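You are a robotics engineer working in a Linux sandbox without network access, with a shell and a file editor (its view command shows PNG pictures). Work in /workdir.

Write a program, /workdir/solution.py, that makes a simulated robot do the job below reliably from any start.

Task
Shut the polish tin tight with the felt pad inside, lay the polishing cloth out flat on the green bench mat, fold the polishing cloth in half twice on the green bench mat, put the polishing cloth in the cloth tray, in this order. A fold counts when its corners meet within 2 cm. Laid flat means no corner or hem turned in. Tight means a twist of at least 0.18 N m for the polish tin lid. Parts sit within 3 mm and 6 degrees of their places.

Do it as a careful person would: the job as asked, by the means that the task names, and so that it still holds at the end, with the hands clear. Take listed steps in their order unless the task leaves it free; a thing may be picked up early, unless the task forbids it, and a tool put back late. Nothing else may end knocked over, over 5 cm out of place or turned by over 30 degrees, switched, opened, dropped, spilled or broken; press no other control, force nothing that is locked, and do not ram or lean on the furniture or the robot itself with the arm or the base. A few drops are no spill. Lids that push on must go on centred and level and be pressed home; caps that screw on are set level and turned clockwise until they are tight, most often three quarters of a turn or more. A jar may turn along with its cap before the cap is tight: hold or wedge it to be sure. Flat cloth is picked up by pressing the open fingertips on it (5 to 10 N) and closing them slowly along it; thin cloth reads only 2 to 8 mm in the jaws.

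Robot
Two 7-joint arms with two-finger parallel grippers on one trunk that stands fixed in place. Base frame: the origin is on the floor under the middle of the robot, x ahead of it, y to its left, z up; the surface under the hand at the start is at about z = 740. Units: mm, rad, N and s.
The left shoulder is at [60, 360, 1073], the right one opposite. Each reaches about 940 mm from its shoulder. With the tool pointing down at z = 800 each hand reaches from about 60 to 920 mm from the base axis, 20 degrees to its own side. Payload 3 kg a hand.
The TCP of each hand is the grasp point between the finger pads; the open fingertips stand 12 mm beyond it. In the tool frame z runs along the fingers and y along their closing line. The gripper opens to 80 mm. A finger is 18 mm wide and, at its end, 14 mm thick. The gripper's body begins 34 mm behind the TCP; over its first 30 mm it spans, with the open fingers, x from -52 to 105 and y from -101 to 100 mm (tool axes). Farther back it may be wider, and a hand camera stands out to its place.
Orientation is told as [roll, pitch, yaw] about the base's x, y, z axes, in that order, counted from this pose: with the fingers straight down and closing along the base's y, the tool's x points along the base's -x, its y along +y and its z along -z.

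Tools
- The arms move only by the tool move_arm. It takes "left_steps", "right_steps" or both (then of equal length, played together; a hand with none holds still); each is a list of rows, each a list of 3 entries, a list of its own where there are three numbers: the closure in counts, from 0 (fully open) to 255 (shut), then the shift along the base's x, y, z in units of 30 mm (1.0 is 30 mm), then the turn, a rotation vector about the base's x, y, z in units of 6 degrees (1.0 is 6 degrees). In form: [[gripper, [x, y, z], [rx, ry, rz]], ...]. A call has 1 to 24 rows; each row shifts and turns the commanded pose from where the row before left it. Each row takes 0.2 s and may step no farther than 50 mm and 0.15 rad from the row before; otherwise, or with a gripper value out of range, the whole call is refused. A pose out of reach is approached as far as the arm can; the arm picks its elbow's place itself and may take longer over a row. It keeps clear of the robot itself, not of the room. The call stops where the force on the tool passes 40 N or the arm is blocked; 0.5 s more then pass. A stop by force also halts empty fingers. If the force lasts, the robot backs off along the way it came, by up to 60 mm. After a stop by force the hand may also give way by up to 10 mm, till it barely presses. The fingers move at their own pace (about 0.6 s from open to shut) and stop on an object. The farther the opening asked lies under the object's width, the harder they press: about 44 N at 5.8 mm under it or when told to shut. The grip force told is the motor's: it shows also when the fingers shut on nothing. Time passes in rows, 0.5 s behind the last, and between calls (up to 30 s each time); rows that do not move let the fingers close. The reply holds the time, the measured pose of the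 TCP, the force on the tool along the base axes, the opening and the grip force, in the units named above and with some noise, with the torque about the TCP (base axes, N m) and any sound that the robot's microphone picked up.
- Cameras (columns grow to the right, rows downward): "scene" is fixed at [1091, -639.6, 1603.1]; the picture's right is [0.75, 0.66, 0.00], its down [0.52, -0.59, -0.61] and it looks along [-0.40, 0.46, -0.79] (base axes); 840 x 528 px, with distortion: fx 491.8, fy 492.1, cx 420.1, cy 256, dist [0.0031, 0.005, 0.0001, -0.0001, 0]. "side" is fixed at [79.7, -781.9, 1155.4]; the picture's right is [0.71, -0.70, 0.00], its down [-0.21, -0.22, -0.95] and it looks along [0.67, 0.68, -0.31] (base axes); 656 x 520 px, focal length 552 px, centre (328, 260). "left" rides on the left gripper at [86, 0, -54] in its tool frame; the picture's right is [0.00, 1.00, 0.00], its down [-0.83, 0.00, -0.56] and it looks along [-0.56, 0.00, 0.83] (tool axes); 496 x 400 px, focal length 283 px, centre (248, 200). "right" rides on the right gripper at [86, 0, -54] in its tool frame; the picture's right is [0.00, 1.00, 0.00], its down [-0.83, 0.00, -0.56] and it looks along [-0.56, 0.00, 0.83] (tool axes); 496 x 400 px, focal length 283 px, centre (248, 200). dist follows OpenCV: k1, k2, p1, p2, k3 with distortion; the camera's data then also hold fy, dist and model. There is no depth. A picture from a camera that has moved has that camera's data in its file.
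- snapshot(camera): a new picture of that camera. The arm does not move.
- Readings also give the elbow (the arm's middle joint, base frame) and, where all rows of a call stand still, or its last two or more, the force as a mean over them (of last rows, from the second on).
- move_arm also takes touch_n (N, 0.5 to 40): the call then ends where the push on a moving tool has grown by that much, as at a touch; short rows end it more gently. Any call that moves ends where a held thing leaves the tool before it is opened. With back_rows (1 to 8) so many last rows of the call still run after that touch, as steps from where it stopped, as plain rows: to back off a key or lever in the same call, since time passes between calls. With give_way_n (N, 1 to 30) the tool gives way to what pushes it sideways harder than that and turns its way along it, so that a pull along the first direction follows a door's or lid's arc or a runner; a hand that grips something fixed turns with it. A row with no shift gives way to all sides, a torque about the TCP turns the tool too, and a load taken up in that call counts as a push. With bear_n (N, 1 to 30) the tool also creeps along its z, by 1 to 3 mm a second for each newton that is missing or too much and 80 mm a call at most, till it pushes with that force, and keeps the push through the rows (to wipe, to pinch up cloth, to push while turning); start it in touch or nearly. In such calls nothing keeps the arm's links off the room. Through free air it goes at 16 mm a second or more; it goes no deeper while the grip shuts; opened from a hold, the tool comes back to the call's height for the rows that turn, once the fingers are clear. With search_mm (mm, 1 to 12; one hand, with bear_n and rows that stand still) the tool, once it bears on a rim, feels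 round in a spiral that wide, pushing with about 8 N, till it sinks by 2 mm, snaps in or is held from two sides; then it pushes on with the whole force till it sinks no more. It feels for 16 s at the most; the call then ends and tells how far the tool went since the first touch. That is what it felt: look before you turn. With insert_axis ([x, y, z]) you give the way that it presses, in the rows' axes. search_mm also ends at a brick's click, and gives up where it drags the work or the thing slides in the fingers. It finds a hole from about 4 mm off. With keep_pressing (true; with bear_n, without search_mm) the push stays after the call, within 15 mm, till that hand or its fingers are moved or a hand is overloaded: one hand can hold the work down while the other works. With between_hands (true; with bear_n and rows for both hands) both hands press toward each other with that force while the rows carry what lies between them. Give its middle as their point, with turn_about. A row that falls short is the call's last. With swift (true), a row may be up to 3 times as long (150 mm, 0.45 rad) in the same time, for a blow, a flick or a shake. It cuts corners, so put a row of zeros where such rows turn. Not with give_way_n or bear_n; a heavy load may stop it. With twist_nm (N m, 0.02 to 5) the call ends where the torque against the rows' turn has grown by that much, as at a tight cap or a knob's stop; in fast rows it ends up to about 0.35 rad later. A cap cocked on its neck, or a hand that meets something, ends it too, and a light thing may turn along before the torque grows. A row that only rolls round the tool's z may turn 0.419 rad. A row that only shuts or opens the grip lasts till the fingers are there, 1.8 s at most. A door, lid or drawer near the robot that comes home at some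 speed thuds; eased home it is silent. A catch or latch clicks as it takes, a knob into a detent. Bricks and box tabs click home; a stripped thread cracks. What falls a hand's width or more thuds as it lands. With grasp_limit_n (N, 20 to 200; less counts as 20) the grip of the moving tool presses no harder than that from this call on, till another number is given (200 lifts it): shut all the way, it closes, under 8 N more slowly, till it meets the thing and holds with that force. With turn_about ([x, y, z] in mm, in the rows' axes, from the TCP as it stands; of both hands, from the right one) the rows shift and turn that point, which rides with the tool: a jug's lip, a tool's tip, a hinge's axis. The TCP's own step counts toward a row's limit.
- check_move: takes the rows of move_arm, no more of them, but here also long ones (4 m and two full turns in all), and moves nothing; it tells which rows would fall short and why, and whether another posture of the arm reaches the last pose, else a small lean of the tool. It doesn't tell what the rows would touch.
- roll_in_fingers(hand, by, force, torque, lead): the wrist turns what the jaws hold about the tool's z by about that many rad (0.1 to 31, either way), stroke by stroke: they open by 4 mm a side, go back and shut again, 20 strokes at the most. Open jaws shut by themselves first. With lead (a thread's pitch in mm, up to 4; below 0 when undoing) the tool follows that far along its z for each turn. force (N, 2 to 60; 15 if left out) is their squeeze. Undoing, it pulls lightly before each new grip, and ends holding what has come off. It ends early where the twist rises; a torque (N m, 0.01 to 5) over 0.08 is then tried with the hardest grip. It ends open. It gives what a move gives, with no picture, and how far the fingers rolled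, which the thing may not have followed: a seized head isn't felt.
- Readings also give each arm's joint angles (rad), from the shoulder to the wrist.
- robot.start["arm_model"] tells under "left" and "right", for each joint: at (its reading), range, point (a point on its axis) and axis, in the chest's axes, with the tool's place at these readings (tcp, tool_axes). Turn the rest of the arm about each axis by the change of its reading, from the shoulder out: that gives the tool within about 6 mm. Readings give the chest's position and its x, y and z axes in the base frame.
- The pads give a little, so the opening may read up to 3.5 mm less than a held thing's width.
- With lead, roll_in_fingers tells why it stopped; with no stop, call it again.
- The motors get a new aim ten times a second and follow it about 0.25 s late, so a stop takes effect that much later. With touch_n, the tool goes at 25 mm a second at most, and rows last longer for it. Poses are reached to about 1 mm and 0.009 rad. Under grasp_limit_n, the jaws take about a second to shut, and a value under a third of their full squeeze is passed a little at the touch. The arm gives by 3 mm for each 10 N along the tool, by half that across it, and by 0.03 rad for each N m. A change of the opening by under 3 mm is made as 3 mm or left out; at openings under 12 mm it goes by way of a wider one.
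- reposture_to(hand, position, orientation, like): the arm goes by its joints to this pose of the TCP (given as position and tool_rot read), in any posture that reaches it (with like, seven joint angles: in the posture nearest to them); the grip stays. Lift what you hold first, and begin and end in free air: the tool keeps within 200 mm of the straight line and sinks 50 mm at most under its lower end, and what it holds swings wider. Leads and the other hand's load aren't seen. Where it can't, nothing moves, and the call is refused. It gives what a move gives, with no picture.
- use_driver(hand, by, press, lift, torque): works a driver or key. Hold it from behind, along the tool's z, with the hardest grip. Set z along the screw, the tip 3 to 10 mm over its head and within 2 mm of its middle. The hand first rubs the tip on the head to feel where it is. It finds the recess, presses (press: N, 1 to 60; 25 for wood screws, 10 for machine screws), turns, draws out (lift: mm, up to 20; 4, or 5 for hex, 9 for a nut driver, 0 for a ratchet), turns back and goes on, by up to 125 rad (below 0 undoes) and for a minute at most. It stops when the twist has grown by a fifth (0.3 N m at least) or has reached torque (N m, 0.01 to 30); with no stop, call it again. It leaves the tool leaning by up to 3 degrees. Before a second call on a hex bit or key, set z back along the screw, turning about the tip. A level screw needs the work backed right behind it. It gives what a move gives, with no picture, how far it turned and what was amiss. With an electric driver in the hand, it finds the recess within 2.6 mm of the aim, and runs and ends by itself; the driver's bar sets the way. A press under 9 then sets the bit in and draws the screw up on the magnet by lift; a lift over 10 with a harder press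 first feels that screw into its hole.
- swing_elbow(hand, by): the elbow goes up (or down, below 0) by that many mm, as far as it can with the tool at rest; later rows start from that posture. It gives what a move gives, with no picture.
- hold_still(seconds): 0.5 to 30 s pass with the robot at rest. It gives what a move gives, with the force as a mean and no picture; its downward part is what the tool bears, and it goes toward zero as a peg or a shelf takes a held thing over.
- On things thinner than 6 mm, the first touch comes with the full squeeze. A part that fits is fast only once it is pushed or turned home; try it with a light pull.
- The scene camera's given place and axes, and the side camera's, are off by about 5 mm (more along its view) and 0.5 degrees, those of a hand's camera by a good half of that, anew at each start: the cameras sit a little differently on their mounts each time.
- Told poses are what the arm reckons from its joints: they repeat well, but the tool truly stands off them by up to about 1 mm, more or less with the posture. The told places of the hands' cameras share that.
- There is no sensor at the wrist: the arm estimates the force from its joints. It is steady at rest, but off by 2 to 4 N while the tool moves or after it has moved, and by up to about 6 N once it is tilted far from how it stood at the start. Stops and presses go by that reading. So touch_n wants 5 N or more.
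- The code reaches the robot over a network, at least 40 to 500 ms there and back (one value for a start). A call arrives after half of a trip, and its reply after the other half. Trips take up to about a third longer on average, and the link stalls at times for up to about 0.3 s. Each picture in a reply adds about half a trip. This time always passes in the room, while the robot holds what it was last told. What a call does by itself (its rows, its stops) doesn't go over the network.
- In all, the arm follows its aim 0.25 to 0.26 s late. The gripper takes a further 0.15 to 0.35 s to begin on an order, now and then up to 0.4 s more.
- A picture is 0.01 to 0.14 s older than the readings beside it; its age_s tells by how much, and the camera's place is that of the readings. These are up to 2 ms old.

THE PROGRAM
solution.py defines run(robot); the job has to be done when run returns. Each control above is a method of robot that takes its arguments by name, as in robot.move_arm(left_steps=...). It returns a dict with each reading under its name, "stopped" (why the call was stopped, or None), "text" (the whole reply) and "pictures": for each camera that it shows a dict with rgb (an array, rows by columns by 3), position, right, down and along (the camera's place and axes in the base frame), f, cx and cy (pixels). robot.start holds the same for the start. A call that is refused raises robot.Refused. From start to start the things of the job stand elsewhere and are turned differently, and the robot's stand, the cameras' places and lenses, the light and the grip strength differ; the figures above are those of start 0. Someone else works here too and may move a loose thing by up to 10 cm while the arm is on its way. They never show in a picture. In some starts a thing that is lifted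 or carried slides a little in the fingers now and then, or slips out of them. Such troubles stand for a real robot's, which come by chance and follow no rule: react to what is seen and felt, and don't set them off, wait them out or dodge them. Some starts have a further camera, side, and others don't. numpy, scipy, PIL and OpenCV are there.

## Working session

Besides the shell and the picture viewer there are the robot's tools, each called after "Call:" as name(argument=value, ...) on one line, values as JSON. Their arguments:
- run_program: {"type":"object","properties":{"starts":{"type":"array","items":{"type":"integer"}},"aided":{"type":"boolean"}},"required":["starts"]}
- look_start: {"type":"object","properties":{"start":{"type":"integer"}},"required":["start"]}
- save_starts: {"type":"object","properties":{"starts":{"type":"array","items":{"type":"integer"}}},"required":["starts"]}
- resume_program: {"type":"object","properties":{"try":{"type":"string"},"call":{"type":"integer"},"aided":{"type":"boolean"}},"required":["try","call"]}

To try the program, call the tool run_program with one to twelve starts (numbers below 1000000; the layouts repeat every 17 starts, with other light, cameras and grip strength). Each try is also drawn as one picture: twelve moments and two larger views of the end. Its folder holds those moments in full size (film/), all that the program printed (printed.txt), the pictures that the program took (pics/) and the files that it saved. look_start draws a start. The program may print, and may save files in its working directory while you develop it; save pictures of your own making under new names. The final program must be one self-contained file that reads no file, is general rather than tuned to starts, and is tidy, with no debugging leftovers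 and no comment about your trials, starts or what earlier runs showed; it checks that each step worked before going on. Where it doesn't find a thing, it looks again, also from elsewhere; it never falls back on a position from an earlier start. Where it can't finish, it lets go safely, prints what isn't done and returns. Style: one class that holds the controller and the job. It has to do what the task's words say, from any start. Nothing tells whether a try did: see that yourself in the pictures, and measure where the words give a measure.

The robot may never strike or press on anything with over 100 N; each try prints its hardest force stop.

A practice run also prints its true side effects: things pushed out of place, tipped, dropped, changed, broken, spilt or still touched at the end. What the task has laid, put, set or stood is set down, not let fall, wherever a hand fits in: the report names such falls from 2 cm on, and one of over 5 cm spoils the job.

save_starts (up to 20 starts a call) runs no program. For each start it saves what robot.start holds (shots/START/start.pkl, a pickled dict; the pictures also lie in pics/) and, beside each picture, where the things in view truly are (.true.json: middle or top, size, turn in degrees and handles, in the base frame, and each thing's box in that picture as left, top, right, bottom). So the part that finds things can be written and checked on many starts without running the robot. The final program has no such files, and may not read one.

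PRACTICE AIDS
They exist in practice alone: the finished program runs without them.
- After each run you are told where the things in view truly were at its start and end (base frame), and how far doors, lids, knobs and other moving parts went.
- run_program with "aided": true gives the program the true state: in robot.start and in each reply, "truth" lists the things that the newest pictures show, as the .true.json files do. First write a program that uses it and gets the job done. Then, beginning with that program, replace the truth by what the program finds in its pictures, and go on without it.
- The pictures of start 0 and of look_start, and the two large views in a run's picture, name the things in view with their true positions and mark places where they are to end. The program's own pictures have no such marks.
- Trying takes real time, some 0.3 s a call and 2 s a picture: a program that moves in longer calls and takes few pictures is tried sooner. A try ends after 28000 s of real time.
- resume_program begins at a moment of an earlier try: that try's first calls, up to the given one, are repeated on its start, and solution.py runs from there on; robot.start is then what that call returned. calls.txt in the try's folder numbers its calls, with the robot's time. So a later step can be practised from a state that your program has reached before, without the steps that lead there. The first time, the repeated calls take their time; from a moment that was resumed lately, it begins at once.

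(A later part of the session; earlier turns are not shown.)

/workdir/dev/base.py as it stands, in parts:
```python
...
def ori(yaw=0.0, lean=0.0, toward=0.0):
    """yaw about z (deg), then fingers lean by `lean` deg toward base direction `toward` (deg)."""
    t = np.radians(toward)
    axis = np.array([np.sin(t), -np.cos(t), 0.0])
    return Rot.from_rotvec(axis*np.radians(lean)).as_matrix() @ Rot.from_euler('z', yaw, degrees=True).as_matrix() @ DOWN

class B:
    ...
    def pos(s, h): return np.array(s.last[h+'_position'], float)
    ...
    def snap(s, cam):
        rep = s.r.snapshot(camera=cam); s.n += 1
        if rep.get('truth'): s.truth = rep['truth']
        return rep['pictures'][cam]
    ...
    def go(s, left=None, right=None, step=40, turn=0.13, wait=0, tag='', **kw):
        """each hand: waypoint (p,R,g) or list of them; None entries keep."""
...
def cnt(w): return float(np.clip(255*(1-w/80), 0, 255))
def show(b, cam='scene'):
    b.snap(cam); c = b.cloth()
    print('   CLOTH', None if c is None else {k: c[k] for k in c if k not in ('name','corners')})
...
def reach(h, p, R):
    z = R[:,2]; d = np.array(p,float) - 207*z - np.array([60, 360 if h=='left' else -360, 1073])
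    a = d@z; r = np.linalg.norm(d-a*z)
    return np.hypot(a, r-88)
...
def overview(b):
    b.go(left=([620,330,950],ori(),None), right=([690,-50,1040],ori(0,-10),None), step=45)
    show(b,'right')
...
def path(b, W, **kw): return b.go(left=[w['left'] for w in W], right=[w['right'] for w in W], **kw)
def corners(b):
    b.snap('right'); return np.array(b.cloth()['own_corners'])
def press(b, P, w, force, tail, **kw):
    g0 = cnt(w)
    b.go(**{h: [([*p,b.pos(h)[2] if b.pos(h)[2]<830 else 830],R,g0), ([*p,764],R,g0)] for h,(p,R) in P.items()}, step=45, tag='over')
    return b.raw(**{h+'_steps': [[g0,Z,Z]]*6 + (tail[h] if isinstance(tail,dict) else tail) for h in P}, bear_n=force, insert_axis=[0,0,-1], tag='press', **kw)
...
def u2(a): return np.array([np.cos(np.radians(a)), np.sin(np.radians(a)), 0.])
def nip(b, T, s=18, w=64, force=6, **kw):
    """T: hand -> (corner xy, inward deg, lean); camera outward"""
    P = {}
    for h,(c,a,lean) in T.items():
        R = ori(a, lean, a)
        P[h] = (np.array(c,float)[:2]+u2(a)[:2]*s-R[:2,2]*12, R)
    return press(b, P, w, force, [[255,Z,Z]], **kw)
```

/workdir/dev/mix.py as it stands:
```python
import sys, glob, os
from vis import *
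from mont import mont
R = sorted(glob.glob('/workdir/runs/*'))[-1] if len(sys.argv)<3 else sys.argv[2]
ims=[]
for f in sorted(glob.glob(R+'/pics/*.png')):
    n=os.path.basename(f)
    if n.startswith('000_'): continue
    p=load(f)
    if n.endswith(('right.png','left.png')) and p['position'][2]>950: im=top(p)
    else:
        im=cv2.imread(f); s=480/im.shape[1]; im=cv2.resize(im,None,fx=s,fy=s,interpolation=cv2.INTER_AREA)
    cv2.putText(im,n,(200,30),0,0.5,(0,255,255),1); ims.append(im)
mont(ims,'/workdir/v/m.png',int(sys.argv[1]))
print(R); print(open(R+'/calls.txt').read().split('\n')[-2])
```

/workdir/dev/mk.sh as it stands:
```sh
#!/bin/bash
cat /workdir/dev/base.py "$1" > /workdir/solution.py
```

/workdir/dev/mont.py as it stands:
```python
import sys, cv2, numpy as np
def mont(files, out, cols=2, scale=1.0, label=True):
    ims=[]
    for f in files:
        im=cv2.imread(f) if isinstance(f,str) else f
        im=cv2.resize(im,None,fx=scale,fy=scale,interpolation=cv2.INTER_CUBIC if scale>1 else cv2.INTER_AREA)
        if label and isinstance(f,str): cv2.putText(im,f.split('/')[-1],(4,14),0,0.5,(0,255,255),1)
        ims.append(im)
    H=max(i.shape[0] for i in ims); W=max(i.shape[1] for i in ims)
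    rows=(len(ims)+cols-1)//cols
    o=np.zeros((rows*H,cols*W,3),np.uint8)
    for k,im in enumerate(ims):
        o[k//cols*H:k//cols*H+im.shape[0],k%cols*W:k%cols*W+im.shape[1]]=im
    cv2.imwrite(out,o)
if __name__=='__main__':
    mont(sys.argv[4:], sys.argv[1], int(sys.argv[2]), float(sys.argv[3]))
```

Call:
run_program(starts=[0])

```text
start 0: the program ran to its end; ended at 4 s after 44 calls; force stops 0; side effects: none; picture: runs/026_start0/film.png
truly, at the start (base frame, mm): polish tin middle [675.0, 250.0, 760.0], turned -78.0 degrees; felt pad middle [795.0, 379.0, 746.0], turned -65.0 degrees; polish tin lid middle [816.0, 239.0, 746.0], turned -101.0 degrees; polishing cloth middle [765.0, -29.0, 759.0], its own corners [[660.0, 30.0, 745.0], [696.0, -147.0, 745.0], [853.0, -97.0, 745.0], [822.0, 87.0, 745.0]], 33% lying open; green bench mat top [765.0, -50.0, 744.0], turned -90.0 degrees; cloth tray top [765.0, -415.0, 744.0], turned -90.0 degrees; cloth tray middle [765.0, -415.0, 755.0], turned -90.0 degrees
truly, at the end (base frame, mm): polish tin middle [675.0, 250.0, 760.0], turned -78.0 degrees; felt pad middle [795.0, 379.0, 746.0], turned -65.0 degrees; polish tin lid middle [816.0, 239.0, 746.0], turned -101.0 degrees; polishing cloth middle [765.0, -29.0, 759.0], its own corners [[660.0, 30.0, 745.0], [696.0, -147.0, 745.0], [853.0, -97.0, 745.0], [822.0, 87.0, 745.0]], 33% lying open; green bench mat top [765.0, -50.0, 744.0], turned -90.0 degrees; cloth tray top [765.0, -415.0, 744.0], turned -90.0 degrees; cloth tray middle [765.0, -415.0, 755.0], turned -90.0 degrees
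0 diag0 every row is in reach
0 diag12 every row is in reach
0 diag24 every row is in reach
0 L diag0, R par 25 every row is in reach
0 L diag20, R par 25 every row is in reach
0 R diag20, L par 20 every row is in reach
0 par12 every row is in reach
0 par20 every row is in reach
0 half20 every row is in reach
0 L diag10, R 90 every row is in reach
0 R diag10, L 90 every row is in reach
45 diag0 every row is in reach
45 diag12 every row is in reach
45 diag24 every row is in reach
45 L diag0, R par 25 every row is in reach
45 L diag20, R par 25 every row is in reach
45 R diag20, L par 20 every row is in reach
45 par12 every row is in reach
45 par20 every row is in reach
45 half20 every row is in reach
45 L diag10, R 90 every row is in reach
45 R diag10, L 90 every row is in reach
60 diag0 right hand would fall short: row 3 (row 3: the arm would meet the other arm; short by 26.0 mm and 0.0 rad; AP)
60 diag12 every row is in reach
60 diag24 every row is in reach
60 L diag0, R par 25 every row is in reach
60 L diag20, R par 25 every row is in reach
60 R diag20, L par 20 every row is in reach
60 par12 every row is in reach
60 par20 every row is in reach
60 half20 every row is in reach
60 L diag10, R 90 every row is in reach
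60 R diag10, L 90 every row is in reach
90 diag0 right hand would fall short: row 3 (row 3: the arm would meet the other arm; short by 71.0 mm and 0.0 rad; AP)
90 diag12 every row is in reach
90 diag24 every row is in reach
90 L diag0, R par 25 every row is in reach
90 L diag20, R par 25 every row is in reach
90 R diag20, L par 20 every row is in reach
90 par12 every row is in reach
90 par20 every row is in reach
90 half20 every row is in reach
90 L diag10, R 90 every row is in reach
90 R diag10, L 90 right hand would fall short: row 3 (row 3: the arm would meet the other arm; short by 60.0 mm and 0.0 rad; AP)
```

```bash
cd /workdir; R=$(ls -d runs/* | tail -1); cat $R/printed.txt
```

```text
0 diag0 every row is in reach
0 diag12 every row is in reach
0 diag24 every row is in reach
0 L diag0, R par 25 every row is in reach
0 L diag20, R par 25 every row is in reach
0 R diag20, L par 20 every row is in reach
0 par12 every row is in reach
0 par20 every row is in reach
0 half20 every row is in reach
0 L diag10, R 90 every row is in reach
0 R diag10, L 90 every row is in reach
45 diag0 every row is in reach
45 diag12 every row is in reach
45 diag24 every row is in reach
45 L diag0, R par 25 every row is in reach
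45 L diag20, R par 25 every row is in reach
45 R diag20, L par 20 every row is in reach
45 par12 every row is in reach
45 par20 every row is in reach
45 half20 every row is in reach
45 L diag10, R 90 every row is in reach
45 R diag10, L 90 every row is in reach
60 diag0 right hand would fall short: row 3 (row 3: the arm would meet the other arm; short by 26.0 mm and 0.0 rad; AP)
60 diag12 every row is in reach
60 diag24 every row is in reach
60 L diag0, R par 25 every row is in reach
60 L diag20, R par 25 every row is in reach
60 R diag20, L par 20 every row is in reach
60 par12 every row is in reach
60 par20 every row is in reach
60 half20 every row is in reach
60 L diag10, R 90 every row is in reach
60 R diag10, L 90 every row is in reach
90 diag0 right hand would fall short: row 3 (row 3: the arm would meet the other arm; short by 71.0 mm and 0.0 rad; AP)
90 diag12 every row is in reach
90 diag24 every row is in reach
90 L diag0, R par 25 every row is in reach
90 L diag20, R par 25 every row is in reach
90 R diag20, L par 20 every row is in reach
90 par12 every row is in reach
90 par20 every row is in reach
90 half20 every row is in reach
90 L diag10, R 90 every row is in reach
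90 R diag10, L 90 right hand would fall short: row 3 (row 3: the arm would meet the other arm; short by 60.0 mm and 0.0 rad; AP)
```

```bash
cd /workdir/dev; cat >> base.py <<'EOF'
def pair(x, y, z, psi, half, ll=12, lr=12, tw=0):
    n = u2(90-psi); p = np.array([x,y,z],float)
    aL, aR = -psi-90+tw, -psi+90-tw
    return dict(left=(p+n*half, ori(aL, ll, aL), None), right=(p-n*half, ori(aR, lr, aR), None))
EOF
cat > e24.py <<'EOF'
def run(robot):
    b = B(robot)
    c = corners(b); print(c.tolist())
    b.go(left=([720,200,850],ori(-70),None), right=([570,-80,900],ori(-20),None))
    T = {'left': ([724,149],-135,10)}
    b.go(left=([715,140,830],ori(-135,10,-135),None), wait=2)
    nip(b, T)
    pl = b.pos('left')
    b.go(left=[(pl+[0,0,20],None,255),(pl+[5,0,25],ori(-180,20,-180),255)], step=10, wait=2)
    b.go(right=([570,60,850],ori(-45,12,-45),None))
    b.snap('right')
    nip(b, {'right': ([570,138],-45,12)})
    pr = b.pos('right')
    b.go(right=[(pr+[0,0,20],None,255),(pr+[0,0,25],ori(0,15,0),255)], step=10, wait=2)
    b.snap('side')
    half = np.linalg.norm(b.pos('left')-b.pos('right'))/2; print(half)
    path(b, [pair(645,110,850,85,half,18,15), pair(630,60,930,60,half,14,14), pair(610,0,1020,30,half), pair(590,-50,1095,0,half)], step=25, wait=4)
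    show(b,'side')
    path(b, [pair(590,-50,1075,0,half), pair(610,-50,1050,0,half), pair(745,-50,910,0,half)], step=20, wait=2)
    show(b,'side'); b.snap('left'); b.snap('right')
    path(b, [pair(660,-50,825,0,half)], step=20, wait=2)
    show(b,'side'); b.snap('left'); b.snap('right')
    path(b, [pair(605,-50,772,0,half)], step=20, wait=2)
    show(b,'side'); b.snap('left'); b.snap('right')
EOF
./mk.sh e24.py
```

```text
(no output)
```

Call:
resume_program(try="runs/016_start0", call=141, aided=true)

```text
start 0: the program ran to its end; ended at 294 s after 26 calls; force stops 1, the hardest at 40 N; side effects: none; picture: runs/027_start0/film.png
truly, at the start (base frame, mm): polish tin middle [675.0, 250.0, 760.0], turned -78.0 degrees; felt pad middle [795.0, 379.0, 746.0], turned -65.0 degrees; polish tin lid middle [816.0, 239.0, 746.0], turned -101.0 degrees; polishing cloth middle [765.0, -29.0, 759.0], its own corners [[660.0, 30.0, 745.0], [696.0, -147.0, 745.0], [853.0, -97.0, 745.0], [822.0, 87.0, 745.0]], 33% lying open; green bench mat top [765.0, -50.0, 744.0], turned -90.0 degrees; cloth tray top [765.0, -415.0, 744.0], turned -90.0 degrees; cloth tray middle [765.0, -415.0, 755.0], turned -90.0 degrees
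truly, at the end (base frame, mm): polish tin middle [675.0, 250.0, 760.0], turned -78.0 degrees; felt pad middle [795.0, 379.0, 746.0], turned -65.0 degrees; polish tin lid middle [816.0, 239.0, 746.0], turned -101.0 degrees; polishing cloth middle [652.0, -26.0, 747.0], its own corners [[726.0, 152.0, 745.0], [735.0, -187.0, 745.0], [738.0, -192.0, 747.0], [716.0, 143.0, 747.0]], 52% lying open; green bench mat top [765.0, -50.0, 744.0], turned -90.0 degrees; cloth tray top [765.0, -415.0, 744.0], turned -90.0 degrees; cloth tray middle [765.0, -415.0, 755.0], turned -90.0 degrees
ht hand out of reach, approached as far as the arm can: row 1 (row 1: the arm would meet the other arm; short by 4.0 mm and 0.0 rad) | stops so far: 1, the hardest at 40 N
[10] press t=276.4 real=12 stop=None
     r p=[574.5, 89.7, 831.5] r=[0.0, -0.211, -0.785] F=[1.0, 2.3, 0.7] M=[-0.15, 0.34, -0.04] w=0.0 ff=30.7
     stops so far: 1, the hardest at 40 N
[11]  t=279.3 real=13 stop=None
     r p=[574.4, 89.2, 856.5] r=[0.003, -0.259, -0.002] F=[1.0, 1.3, 1.2] M=[-0.17, 0.29, 0.03] w=0.0 ff=30.6
     stops so far: 1, the hardest at 40 N
84.33962591807013
[13]  t=284.7 real=16 stop=None
     l p=[589.9, 35.0, 1094.4] r=[0.0, -0.206, -1.569] F=[-0.6, -1.0, 0.2] M=[0.03, -0.17, 0.06] w=0.0 ff=30.8
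     r p=[589.5, -134.3, 1095.1] r=[0.0, -0.211, 1.576] F=[-0.6, 2.2, 1.1] M=[-0.2, 0.05, 0.0] w=0.0 ff=30.9
     stops so far: 1, the hardest at 40 N
   CLOTH {'centre': [652.0, -26.0, 747.0], 'top_z': 765.0, 'own_corners': [[726.0, 152.0, 745.0], [735.0, -187.0, 745.0], [738.0, -192.0, 747.0], [716.0, 143.0, 747.0]], 'lies_open': 0.52}
[15]  t=288.6 real=18 stop=None
     l p=[745.0, 34.3, 910.0] r=[-0.005, -0.211, -1.567] F=[-0.4, -1.1, 0.6] M=[0.0, -0.08, 0.14] w=0.0 ff=30.8
     r p=[745.2, -134.3, 909.9] r=[0.0, -0.211, 1.567] F=[-1.0, 1.3, -0.1] M=[-0.19, 0.0, 0.0] w=0.0 ff=30.5
     stops so far: 1, the hardest at 40 N
   CLOTH {'centre': [652.0, -26.0, 747.0], 'top_z': 765.0, 'own_corners': [[726.0, 152.0, 745.0], [735.0, -187.0, 745.0], [738.0, -192.0, 747.0], [716.0, 143.0, 747.0]], 'lies_open': 0.52}
[19]  t=291.4 real=20 stop=None
     l p=[660.4, 34.1, 826.3] r=[0.004, -0.206, -1.576] F=[-0.9, -0.8, 0.9] M=[0.09, -0.23, 0.11] w=0.0 ff=32.2
     r p=[659.8, -134.2, 825.7] r=[-0.002, -0.213, 1.567] F=[0.1, 1.7, 0.8] M=[-0.24, 0.13, -0.01] w=0.0 ff=30.3
     stops so far: 1, the hardest at 40 N
   CLOTH {'centre': [652.0, -26.0, 747.0], 'top_z': 765.0, 'own_corners': [[726.0, 152.0, 745.0], [735.0, -187.0, 745.0], [738.0, -192.0, 747.0], [716.0, 143.0, 747.0]], 'lies_open': 0.52}
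[23]  t=293.6 real=23 stop=None
     l p=[604.7, 34.8, 771.6] r=[0.0, -0.216, -1.567] F=[0.1, -1.1, 0.9] M=[0.1, -0.09, 0.04] w=0.0 ff=31.5
     r p=[605.3, -134.2, 772.1] r=[0.005, -0.206, 1.574] F=[-0.3, 0.8, 2.3] M=[-0.02, 0.01, 0.13] w=0.0 ff=30.5
     stops so far: 1, the hardest at 40 N
   CLOTH {'centre': [652.0, -26.0, 747.0], 'top_z': 765.0, 'own_corners': [[726.0, 152.0, 745.0], [735.0, -187.0, 745.0], [738.0, -192.0, 747.0], [716.0, 143.0, 747.0]], 'lies_open': 0.52}
```

```bash
cd /workdir/dev; R=$(ls -d ../runs/* | tail -1); python3 mont.py ../v/m.png 4 0.7 $(ls $R/pics/*.png | tail -12); cat $R/printed.txt; tail -1 $R/calls.txt
```

```text
[[726.0, 152.0, 745.0], [735.0, -189.0, 745.0], [737.0, -194.0, 747.0], [714.0, 144.0, 748.0]]
[2]  t=261.4 real=2 stop=None
     l p=[720.0, 199.6, 849.9] r=[0.001, 0.0, -1.223] F=[-0.6, 0.1, 0.8] M=[-0.02, -0.17, 0.05] w=19.9 ff=0.0
     r p=[570.3, -79.8, 900.7] r=[0.002, 0.0, -0.347] F=[-0.4, 1.0, 0.7] M=[-0.05, 0.13, 0.04] w=20.2 ff=0.2
[3]  t=264.2 real=3 stop=None
     l p=[714.6, 140.4, 829.8] r=[0.002, -0.173, -2.355] F=[-0.3, -0.8, 0.8] M=[0.03, 0.03, 0.04] w=19.9 ff=0.1
[4] over t=265.9 real=4 stop=None
     l p=[712.9, 138.1, 764.2] r=[0.002, -0.174, -2.355] F=[0.3, -1.6, 0.6] M=[0.03, -0.01, -0.06] w=64.2 ff=0.0
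[5] press t=268.1 real=7 stop=stopped in row 7 (left hand): the force on the tool passed its limit a
     l p=[712.9, 137.9, 757.9] r=[-0.003, -0.173, -2.354] F=[0.8, -1.9, 1.1] M=[0.07, -0.01, -0.11] w=45.6 ff=5.5
     stops so far: 1, the hardest at 40 N
[6]  t=270.9 real=8 stop=None
     l p=[718.0, 137.6, 782.6] r=[0.005, -0.349, 3.138] F=[-0.2, -1.3, 1.9] M=[0.01, -0.16, -0.03] w=0.0 ff=31.7
     stops so far: 1, the hardest at 40 N
[7]  t=272.3 real=9 stop=None
     r p=[570.2, 59.4, 849.8] r=[-0.002, -0.212, -0.789] F=[0.3, 1.4, 0.9] M=[-0.17, 0.17, 0.02] w=20.2 ff=0.0
     stops so far: 1, the hardest at 40 N
[9] over t=273.8 real=11 stop=None
     r p=[574.5, 89.3, 841.2] r=[0.0, -0.211, -0.778] F=[-0.7, 1.6, 0.8] M=[-0.13, 0.07, -0.07] w=63.8 ff=0.0
     right hand out of reach, approached as far as the arm can: row 1 (row 1: the arm would meet the other arm; short by 4.0 mm and 0.0 rad) | stops so far: 1, the hardest at 40 N
[10] press t=276.4 real=12 stop=None
     r p=[574.5, 89.7, 831.5] r=[0.0, -0.211, -0.785] F=[1.0, 2.3, 0.7] M=[-0.15, 0.34, -0.04] w=0.0 ff=30.7
     stops so far: 1, the hardest at 40 N
[11]  t=279.3 real=13 stop=None
     r p=[574.4, 89.2, 856.5] r=[0.003, -0.259, -0.002] F=[1.0, 1.3, 1.2] M=[-0.17, 0.29, 0.03] w=0.0 ff=30.6
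     stops so far: 1, the hardest at 40 N
84.33962591807013
[13]  t=284.7 real=16 stop=None
     l p=[589.9, 35.0, 1094.4] r=[0.0, -0.206, -1.569] F=[-0.6, -1.0, 0.2] M=[0.03, -0.17, 0.06] w=0.0 ff=30.8
     r p=[589.5, -134.3, 1095.1] r=[0.0, -0.211, 1.576] F=[-0.6, 2.2, 1.1] M=[-0.2, 0.05, 0.0] w=0.0 ff=30.9
     stops so far: 1, the hardest at 40 N
   CLOTH {'centre': [652.0, -26.0, 747.0], 'top_z': 765.0, 'own_corners': [[726.0, 152.0, 745.0], [735.0, -187.0, 745.0], [738.0, -192.0, 747.0], [716.0, 143.0, 747.0]], 'lies_open': 0.52}
[15]  t=288.6 real=18 stop=None
     l p=[745.0, 34.3, 910.0] r=[-0.005, -0.211, -1.567] F=[-0.4, -1.1, 0.6] M=[0.0, -0.08, 0.14] w=0.0 ff=30.8
     r p=[745.2, -134.3, 909.9] r=[0.0, -0.211, 1.567] F=[-1.0, 1.3, -0.1] M=[-0.19, 0.0, 0.0] w=0.0 ff=30.5
     stops so far: 1, the hardest at 40 N
   CLOTH {'centre': [652.0, -26.0, 747.0], 'top_z': 765.0, 'own_corners': [[726.0, 152.0, 745.0], [735.0, -187.0, 745.0], [738.0, -192.0, 747.0], [716.0, 143.0, 747.0]], 'lies_open': 0.52}
[19]  t=291.4 real=20 stop=None
     l p=[660.4, 34.1, 826.3] r=[0.004, -0.206, -1.576] F=[-0.9, -0.8, 0.9] M=[0.09, -0.23, 0.11] w=0.0 ff=32.2
     r p=[659.8, -134.2, 825.7] r=[-0.002, -0.213, 1.567] F=[0.1, 1.7, 0.8] M=[-0.24, 0.13, -0.01] w=0.0 ff=30.3
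     stops so far: 1, the hardest at 40 N
   CLOTH {'centre': [652.0, -26.0, 747.0], 'top_z': 765.0, 'own_corners': [[726.0, 152.0, 745.0], [735.0, -187.0, 745.0], [738.0, -192.0, 747.0], [716.0, 143.0, 747.0]], 'lies_open': 0.52}
[23]  t=293.6 real=23 stop=None
     l p=[604.7, 34.8, 771.6] r=[0.0, -0.216, -1.567] F=[0.1, -1.1, 0.9] M=[0.1, -0.09, 0.04] w=0.0 ff=31.5
     r p=[605.3, -134.2, 772.1] r=[0.005, -0.206, 1.574] F=[-0.3, 0.8, 2.3] M=[-0.02, 0.01, 0.13] w=0.0 ff=30.5
     stops so far: 1, the hardest at 40 N
   CLOTH {'centre': [652.0, -26.0, 747.0], 'top_z': 765.0, 'own_corners': [[726.0, 152.0, 745.0], [735.0, -187.0, 745.0], [738.0, -192.0, 747.0], [716.0, 143.0, 747.0]], 'lies_open': 0.52}
167 294.0 s snapshot
```

View /workdir/v/m.png

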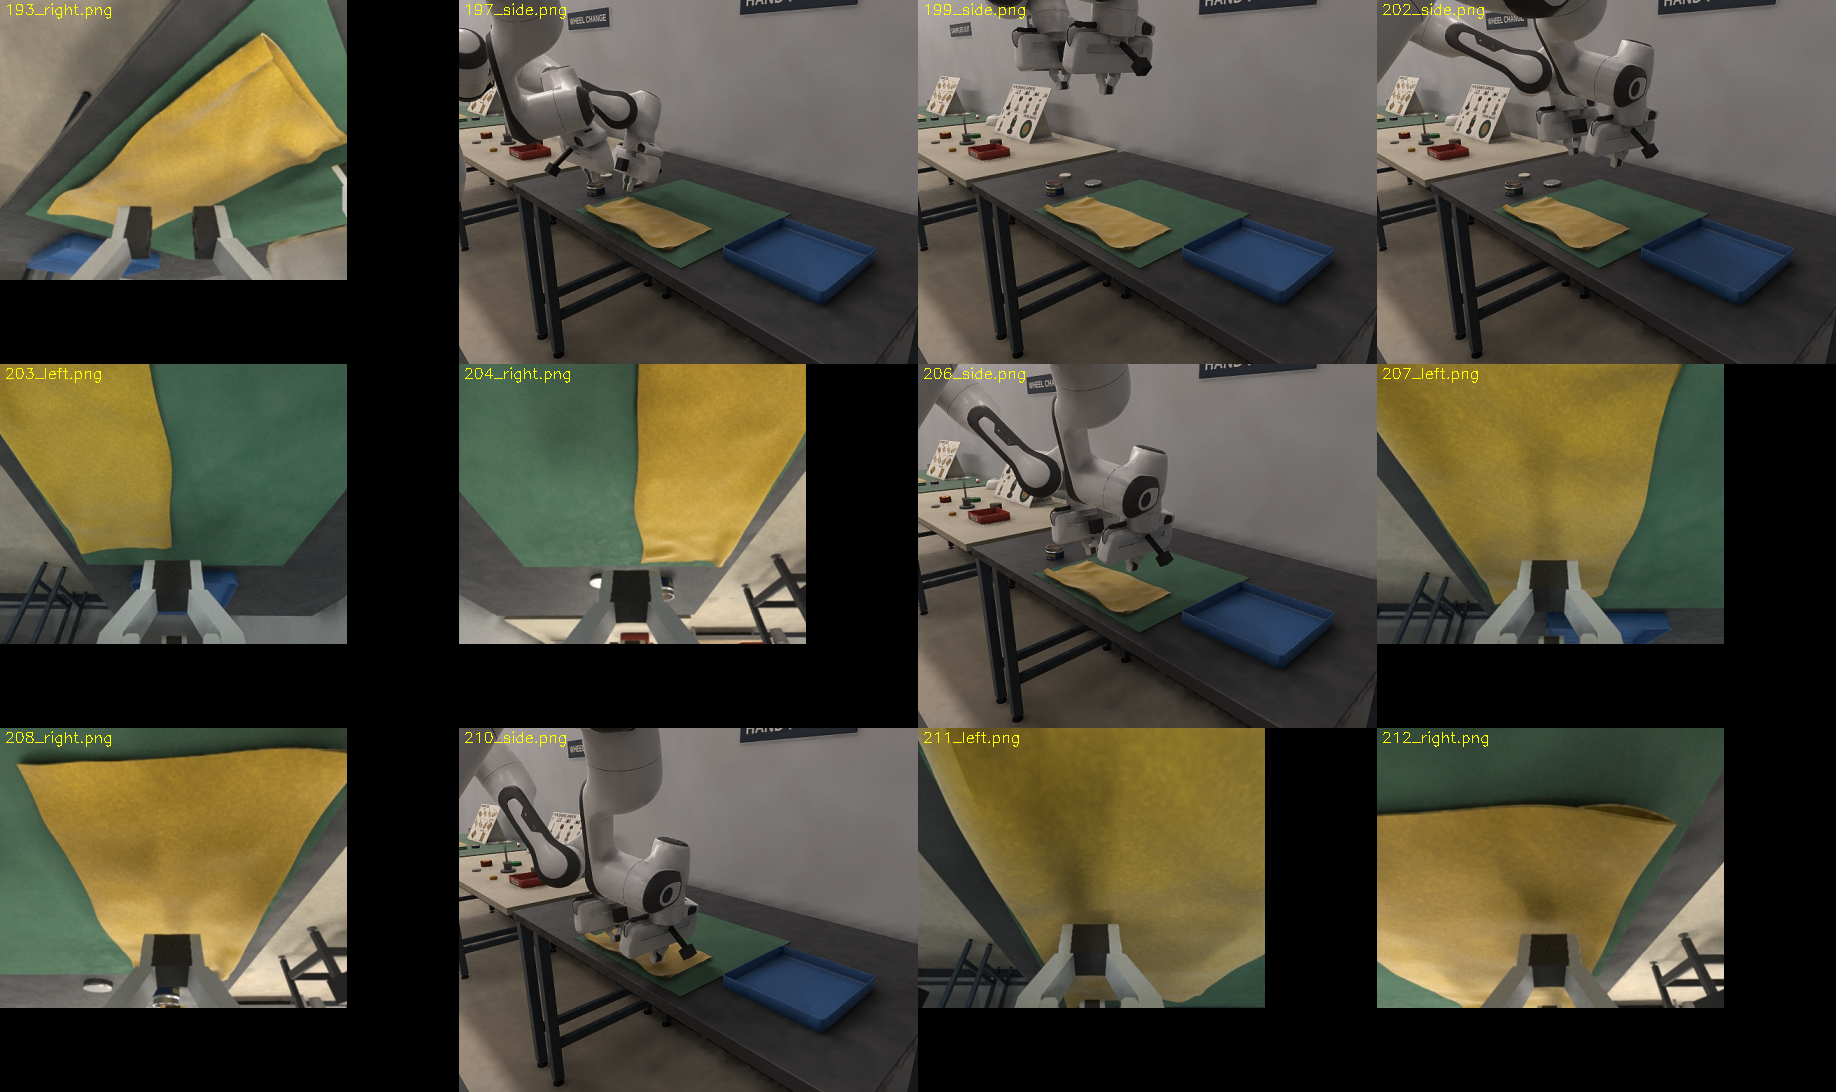

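```bash
cd /workdir/dev; cat >> base.py <<'EOF'
SH = {'left': np.array([60,360,1073.]), 'right': np.array([60,-360,1073.])}
def reaching(h, p, yaw, lim=700):
    t = np.degrees(np.arctan2(*(np.array(p)-SH[h])[1::-1]))
    for a in range(0, 46):
        if reach(h, p, ori(yaw, a, t)) <= lim: break
    return ori(yaw, a, t)
EOF
cat > e21.py <<'EOF'
def run(robot):
    b = B(robot)
    c = corners(b); x = c[:,0].mean()
    yl, yr = (c[0,1]+c[3,1])/2-16, (c[1,1]+c[2,1])/2+16
    P = {'left': ([x,yl],ori(-90)), 'right': ([x,yr],ori(-90))}
    press(b, P, 54, 8, [[255,Z,Z]])
    half=(yl-yr)/2; yc=(yl+yr)/2
    def both(p, z, phi):
        e = u2(90+phi)*half; p = np.array([p[0],p[1],z])
        return {h: (q, reaching(h,q,phi-90), None) for h,q in (('left',p+e),('right',p-e))}
    path(b,[both([x,yc],850,0), both([x,yc],950,0)], step=25)
    phi=40; ctr = np.array([742,-60,0.]); u=u2(phi); F = ctr-u*85
    S = F+u*180; p0=np.array([x,yc,0])
    path(b,[both(p0+(S-p0)*a, 950-10*a, phi*a) for a in np.linspace(0,1,5)[1:]], step=20, wait=3)
    show(b,'side')
    path(b,[both(S,925,phi), both(F+u*165,908,phi), both(F+u*110,852,phi)], step=20)
    show(b,'side')
    path(b,[both(F+u*50,790,phi), both(F+u*18,768,phi)], step=20)
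    show(b,'side')
    b.go(left=(None,None,cnt(20)), right=(None,None,cnt(20)), wait=1)
    b.go(left=(b.pos('left')+[0,0,70],None,None), right=(b.pos('right')+[0,0,70],None,None))
    overview(b)
EOF
./mk.sh e21.py
```

```text
(no output)
```

Call:
resume_program(try="runs/015_start0", call=126, aided=true)

```text
start 0: the program ran to its end; ended at 260 s after 15 calls; force stops 0; side effects: none; picture: runs/028_start0/film.png
truly, at the start (base frame, mm): polish tin middle [675.0, 250.0, 760.0], turned -78.0 degrees; felt pad middle [795.0, 379.0, 746.0], turned -65.0 degrees; polish tin lid middle [816.0, 239.0, 746.0], turned -101.0 degrees; polishing cloth middle [765.0, -29.0, 759.0], its own corners [[660.0, 30.0, 745.0], [696.0, -147.0, 745.0], [853.0, -97.0, 745.0], [822.0, 87.0, 745.0]], 33% lying open; green bench mat top [765.0, -50.0, 744.0], turned -90.0 degrees; cloth tray top [765.0, -415.0, 744.0], turned -90.0 degrees; cloth tray middle [765.0, -415.0, 755.0], turned -90.0 degrees
truly, at the end (base frame, mm): polish tin middle [675.0, 250.0, 760.0], turned -78.0 degrees; felt pad middle [795.0, 379.0, 746.0], turned -65.0 degrees; polish tin lid middle [816.0, 239.0, 746.0], turned -101.0 degrees; polishing cloth middle [739.0, -65.0, 747.0], its own corners [[672.0, 113.0, 745.0], [910.0, -132.0, 745.0], [914.0, -133.0, 746.0], [679.0, 109.0, 748.0]], 52% lying open; green bench mat top [765.0, -50.0, 744.0], turned -90.0 degrees; cloth tray top [765.0, -415.0, 744.0], turned -90.0 degrees
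   l p=[723.9, 130.5, 945.9] r=[-0.007, -0.002, -1.574] F=[-0.2, -1.3, 0.2] M=[0.17, -0.03, 0.0] w=2.2 ff=32.6
     r p=[725.1, -174.7, 947.9] r=[0.0, 0.002, -1.572] F=[-0.1, 2.2, -0.8] M=[-0.1, 0.12, 0.08] w=2.2 ff=43.8
[6]  t=250.0 real=20 stop=None
     l p=[717.2, 117.5, 939.6] r=[-0.002, 0.0, -0.874] F=[0.3, -1.3, 0.9] M=[0.01, -0.08, -0.01] w=2.2 ff=32.6
     r p=[912.3, -116.4, 940.0] r=[0.551, -0.225, -0.939] F=[0.0, 1.7, 0.9] M=[-0.18, 0.27, -0.07] w=2.2 ff=43.7
   CLOTH {'centre': [822.0, -1.0, 863.0], 'top_z': 946.0, 'own_corners': [[695.0, 123.0, 787.0], [925.0, -124.0, 778.0], [941.0, -120.0, 787.0], [725.0, 135.0, 802.0]], 'lies_open': 0.12}
[8]  t=252.3 real=24 stop=None
     l p=[664.0, 72.5, 852.4] r=[0.004, 0.003, -0.874] F=[1.2, -1.6, 0.9] M=[0.09, -0.08, 0.12] w=2.2 ff=32.0
     r p=[859.9, -160.3, 852.6] r=[0.173, -0.087, -0.873] F=[1.8, 2.5, -0.6] M=[-0.2, 0.3, 0.01] w=2.2 ff=44.5
   CLOTH {'centre': [775.0, -38.0, 787.0], 'top_z': 855.0, 'own_corners': [[679.0, 108.0, 745.0], [912.0, -132.0, 745.0], [928.0, -126.0, 746.0], [705.0, 116.0, 745.0]], 'lies_open': 0.27}
[10]  t=254.4 real=30 stop=None
     l p=[593.4, 13.7, 768.6] r=[-0.002, -0.005, -0.866] F=[1.6, -0.4, 2.7] M=[0.05, 0.0, 0.06] w=2.1 ff=32.5
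     r p=[788.0, -219.0, 768.0] r=[0.0, -0.002, -0.873] F=[0.2, 1.8, 1.1] M=[-0.06, 0.08, 0.01] w=2.2 ff=44.2
   CLOTH {'centre': [740.0, -64.0, 748.0], 'top_z': 774.0, 'own_corners': [[672.0, 113.0, 745.0], [910.0, -132.0, 745.0], [914.0, -133.0, 747.0], [679.0, 108.0, 748.0]], 'lies_open': 0.49}
[12]  t=256.0 real=33 stop=None
     l p=[593.2, 13.6, 767.6] r=[-0.004, -0.004, -0.866] F=[-0.1, -0.3, 0.9] M=[0.01, -0.09, 0.15] w=20.1 ff=0.0
     r p=[787.9, -219.2, 767.4] r=[-0.002, -0.002, -0.873] F=[-0.2, 2.0, 2.3] M=[-0.13, 0.2, -0.02] w=20.2 ff=0.1
[13]  t=257.1 real=34 stop=None
     l p=[592.7, 13.6, 838.3] r=[0.0, -0.002, -0.867] F=[0.2, -1.0, 0.4] M=[0.11, 0.0, 0.12] w=20.1 ff=0.2
     r p=[788.1, -218.8, 837.8] r=[-0.002, -0.003, -0.873] F=[1.0, 0.2, -0.4] M=[-0.03, 0.3, 0.0] w=20.2 ff=0.0
[14]  t=260.1 real=35 stop=None
     l p=[619.9, 328.5, 949.5] r=[0.002, -0.001, -0.002] F=[-0.3, 0.3, 0.9] M=[-0.15, -0.1, -0.06] w=20.1 ff=0.0
     r p=[689.7, -49.9, 1039.9] r=[0.002, 0.18, -0.002] F=[0.7, -0.1, 0.3] M=[0.06, 0.2, -0.02] w=20.2 ff=0.0
   CLOTH {'centre': [739.0, -65.0, 747.0], 'top_z': 770.0, 'own_corners': [[672.0, 113.0, 745.0], [910.0, -132.0, 745.0], [914.0, -133.0, 746.0], [679.0, 109.0, 748.0]], 'lies_open': 0.52}
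```

```bash
cd /workdir/dev; python3 mix.py 3
```

```text
/workdir/runs/028_start0
141 260.1 s snapshot
```

View /workdir/v/m.png

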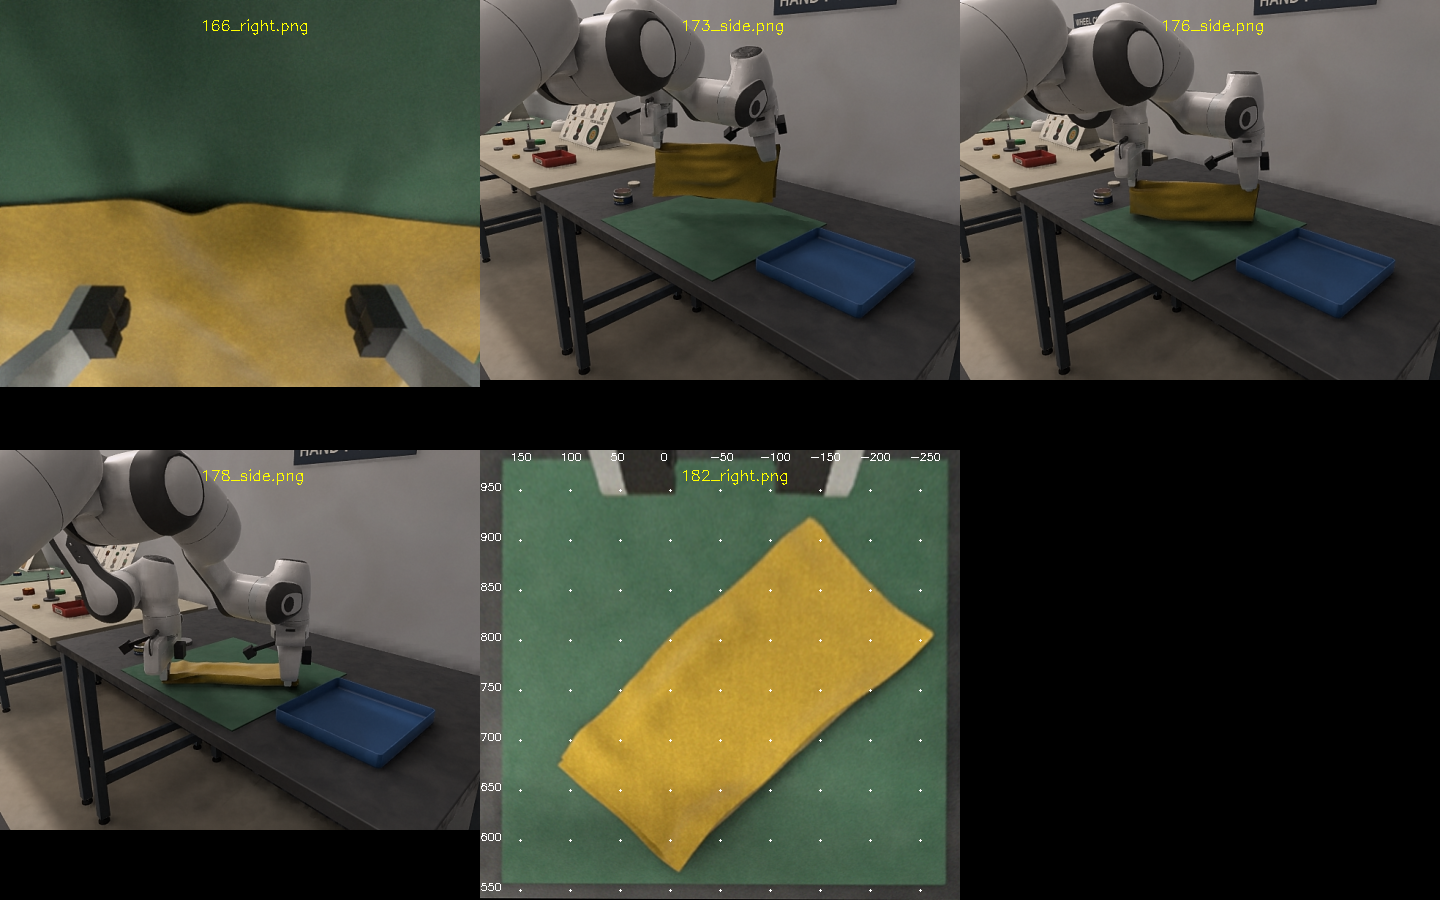

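```bash
cd /workdir/dev; cat > e24.py <<'EOF'
def run(robot):
    b = B(robot); b.quiet=True
    b.go(left=([675,110,840],ori(-90,5,-90),None), right=([570,-150,870],ori(0),None), wait=2)
    b.snap('left')
    nip(b, {'left': ([675,111],-90,5)})
    pl = b.pos('left')
    b.go(left=[(pl+[0,0,15],None,255),(pl+[0,0,25],ori(-135,18,-135),255)], step=10, wait=2)
    b.go(right=([575,-20,840],ori(0,12,0),None))
    b.snap('right')
    nip(b, {'right': ([570,-5],0,12)}, s=20)
    pr = b.pos('right')
    b.go(right=[(pr+[0,0,15],None,255),(pr+[0,0,25],ori(45,15,45),255)], step=10, wait=2)
    b.snap('side')
    half = np.linalg.norm(b.pos('left')-b.pos('right'))/2; print(half, b.last['left_grip_width'], b.last['right_grip_width'])
    if min(b.last['left_grip_width'], b.last['right_grip_width'])<1: return
    path(b, [pair(645,30,880,42,half,15,14), pair(650,0,990,25,half), pair(610,-50,1095,0,half)], step=25, wait=4)
    show(b,'side')
    path(b, [pair(600,-50,1075,0,half), pair(620,-50,1050,0,half), pair(755,-50,910,0,half)], step=20, wait=2)
    show(b,'side'); b.snap('left'); b.snap('right')
    path(b, [pair(670,-50,825,0,half)], step=20, wait=2)
    show(b,'side'); b.snap('left'); b.snap('right')
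    path(b, [pair(615,-50,772,0,half)], step=20, wait=2)
    show(b,'side'); b.snap('left'); b.snap('right')
EOF
./mk.sh e24.py
```

```text
(no output)
```

Call:
resume_program(try="runs/028_start0", call=141, aided=true)

```text
start 0: the program ran to its end; ended at 302 s after 25 calls; force stops 0; side effects: polish cloth is still touched; picture: runs/029_start0/film.png
truly, at the start (base frame, mm): polish tin middle [675.0, 250.0, 760.0], turned -78.0 degrees; felt pad middle [795.0, 379.0, 746.0], turned -65.0 degrees; polish tin lid middle [816.0, 239.0, 746.0], turned -101.0 degrees; polishing cloth middle [765.0, -29.0, 759.0], its own corners [[660.0, 30.0, 745.0], [696.0, -147.0, 745.0], [853.0, -97.0, 745.0], [822.0, 87.0, 745.0]], 33% lying open; green bench mat top [765.0, -50.0, 744.0], turned -90.0 degrees; cloth tray top [765.0, -415.0, 744.0], turned -90.0 degrees; cloth tray middle [765.0, -415.0, 755.0], turned -90.0 degrees
truly, at the end (base frame, mm): polish tin middle [675.0, 250.0, 760.0], turned -78.0 degrees; felt pad middle [795.0, 379.0, 746.0], turned -65.0 degrees; polish tin lid middle [816.0, 239.0, 746.0], turned -101.0 degrees; polishing cloth middle [680.0, -82.0, 763.0], its own corners [[615.0, 30.0, 777.0], [608.0, -106.0, 745.0], [654.0, -30.0, 745.0], [613.0, 19.0, 773.0]], 22% lying open; green bench mat top [765.0, -50.0, 744.0], turned -90.0 degrees; cloth tray top [765.0, -415.0, 744.0], turned -90.0 degrees; cloth tray middle [765.0, -415.0, 755.0], turned -90.0 degrees
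65.87146574959449 4.2 2.9
   CLOTH {'centre': [627.0, -72.0, 971.0], 'top_z': 1102.0, 'own_corners': [[611.0, 30.0, 1099.0], [612.0, -81.0, 788.0], [613.0, -39.0, 801.0], [609.0, 19.0, 1095.0]], 'lies_open': 0.08}
   CLOTH {'centre': [740.0, -84.0, 815.0], 'top_z': 917.0, 'own_corners': [[756.0, 30.0, 914.0], [609.0, -101.0, 751.0], [655.0, -30.0, 745.0], [754.0, 19.0, 910.0]], 'lies_open': 0.19}
   CLOTH {'centre': [709.0, -85.0, 778.0], 'top_z': 839.0, 'own_corners': [[671.0, 30.0, 829.0], [609.0, -102.0, 751.0], [655.0, -31.0, 745.0], [668.0, 19.0, 825.0]], 'lies_open': 0.2}
   CLOTH {'centre': [680.0, -82.0, 763.0], 'top_z': 806.0, 'own_corners': [[615.0, 30.0, 777.0], [608.0, -106.0, 745.0], [654.0, -30.0, 745.0], [613.0, 19.0, 773.0]], 'lies_open': 0.22}
```

```bash
cd /workdir/dev; R=$(ls -d ../runs/* | tail -1); python3 mont.py ../v/m.png 4 0.7 $(ls $R/pics/*.png | tail -13); tail -1 $R/calls.txt
```

```text
166 302.4 s snapshot
```

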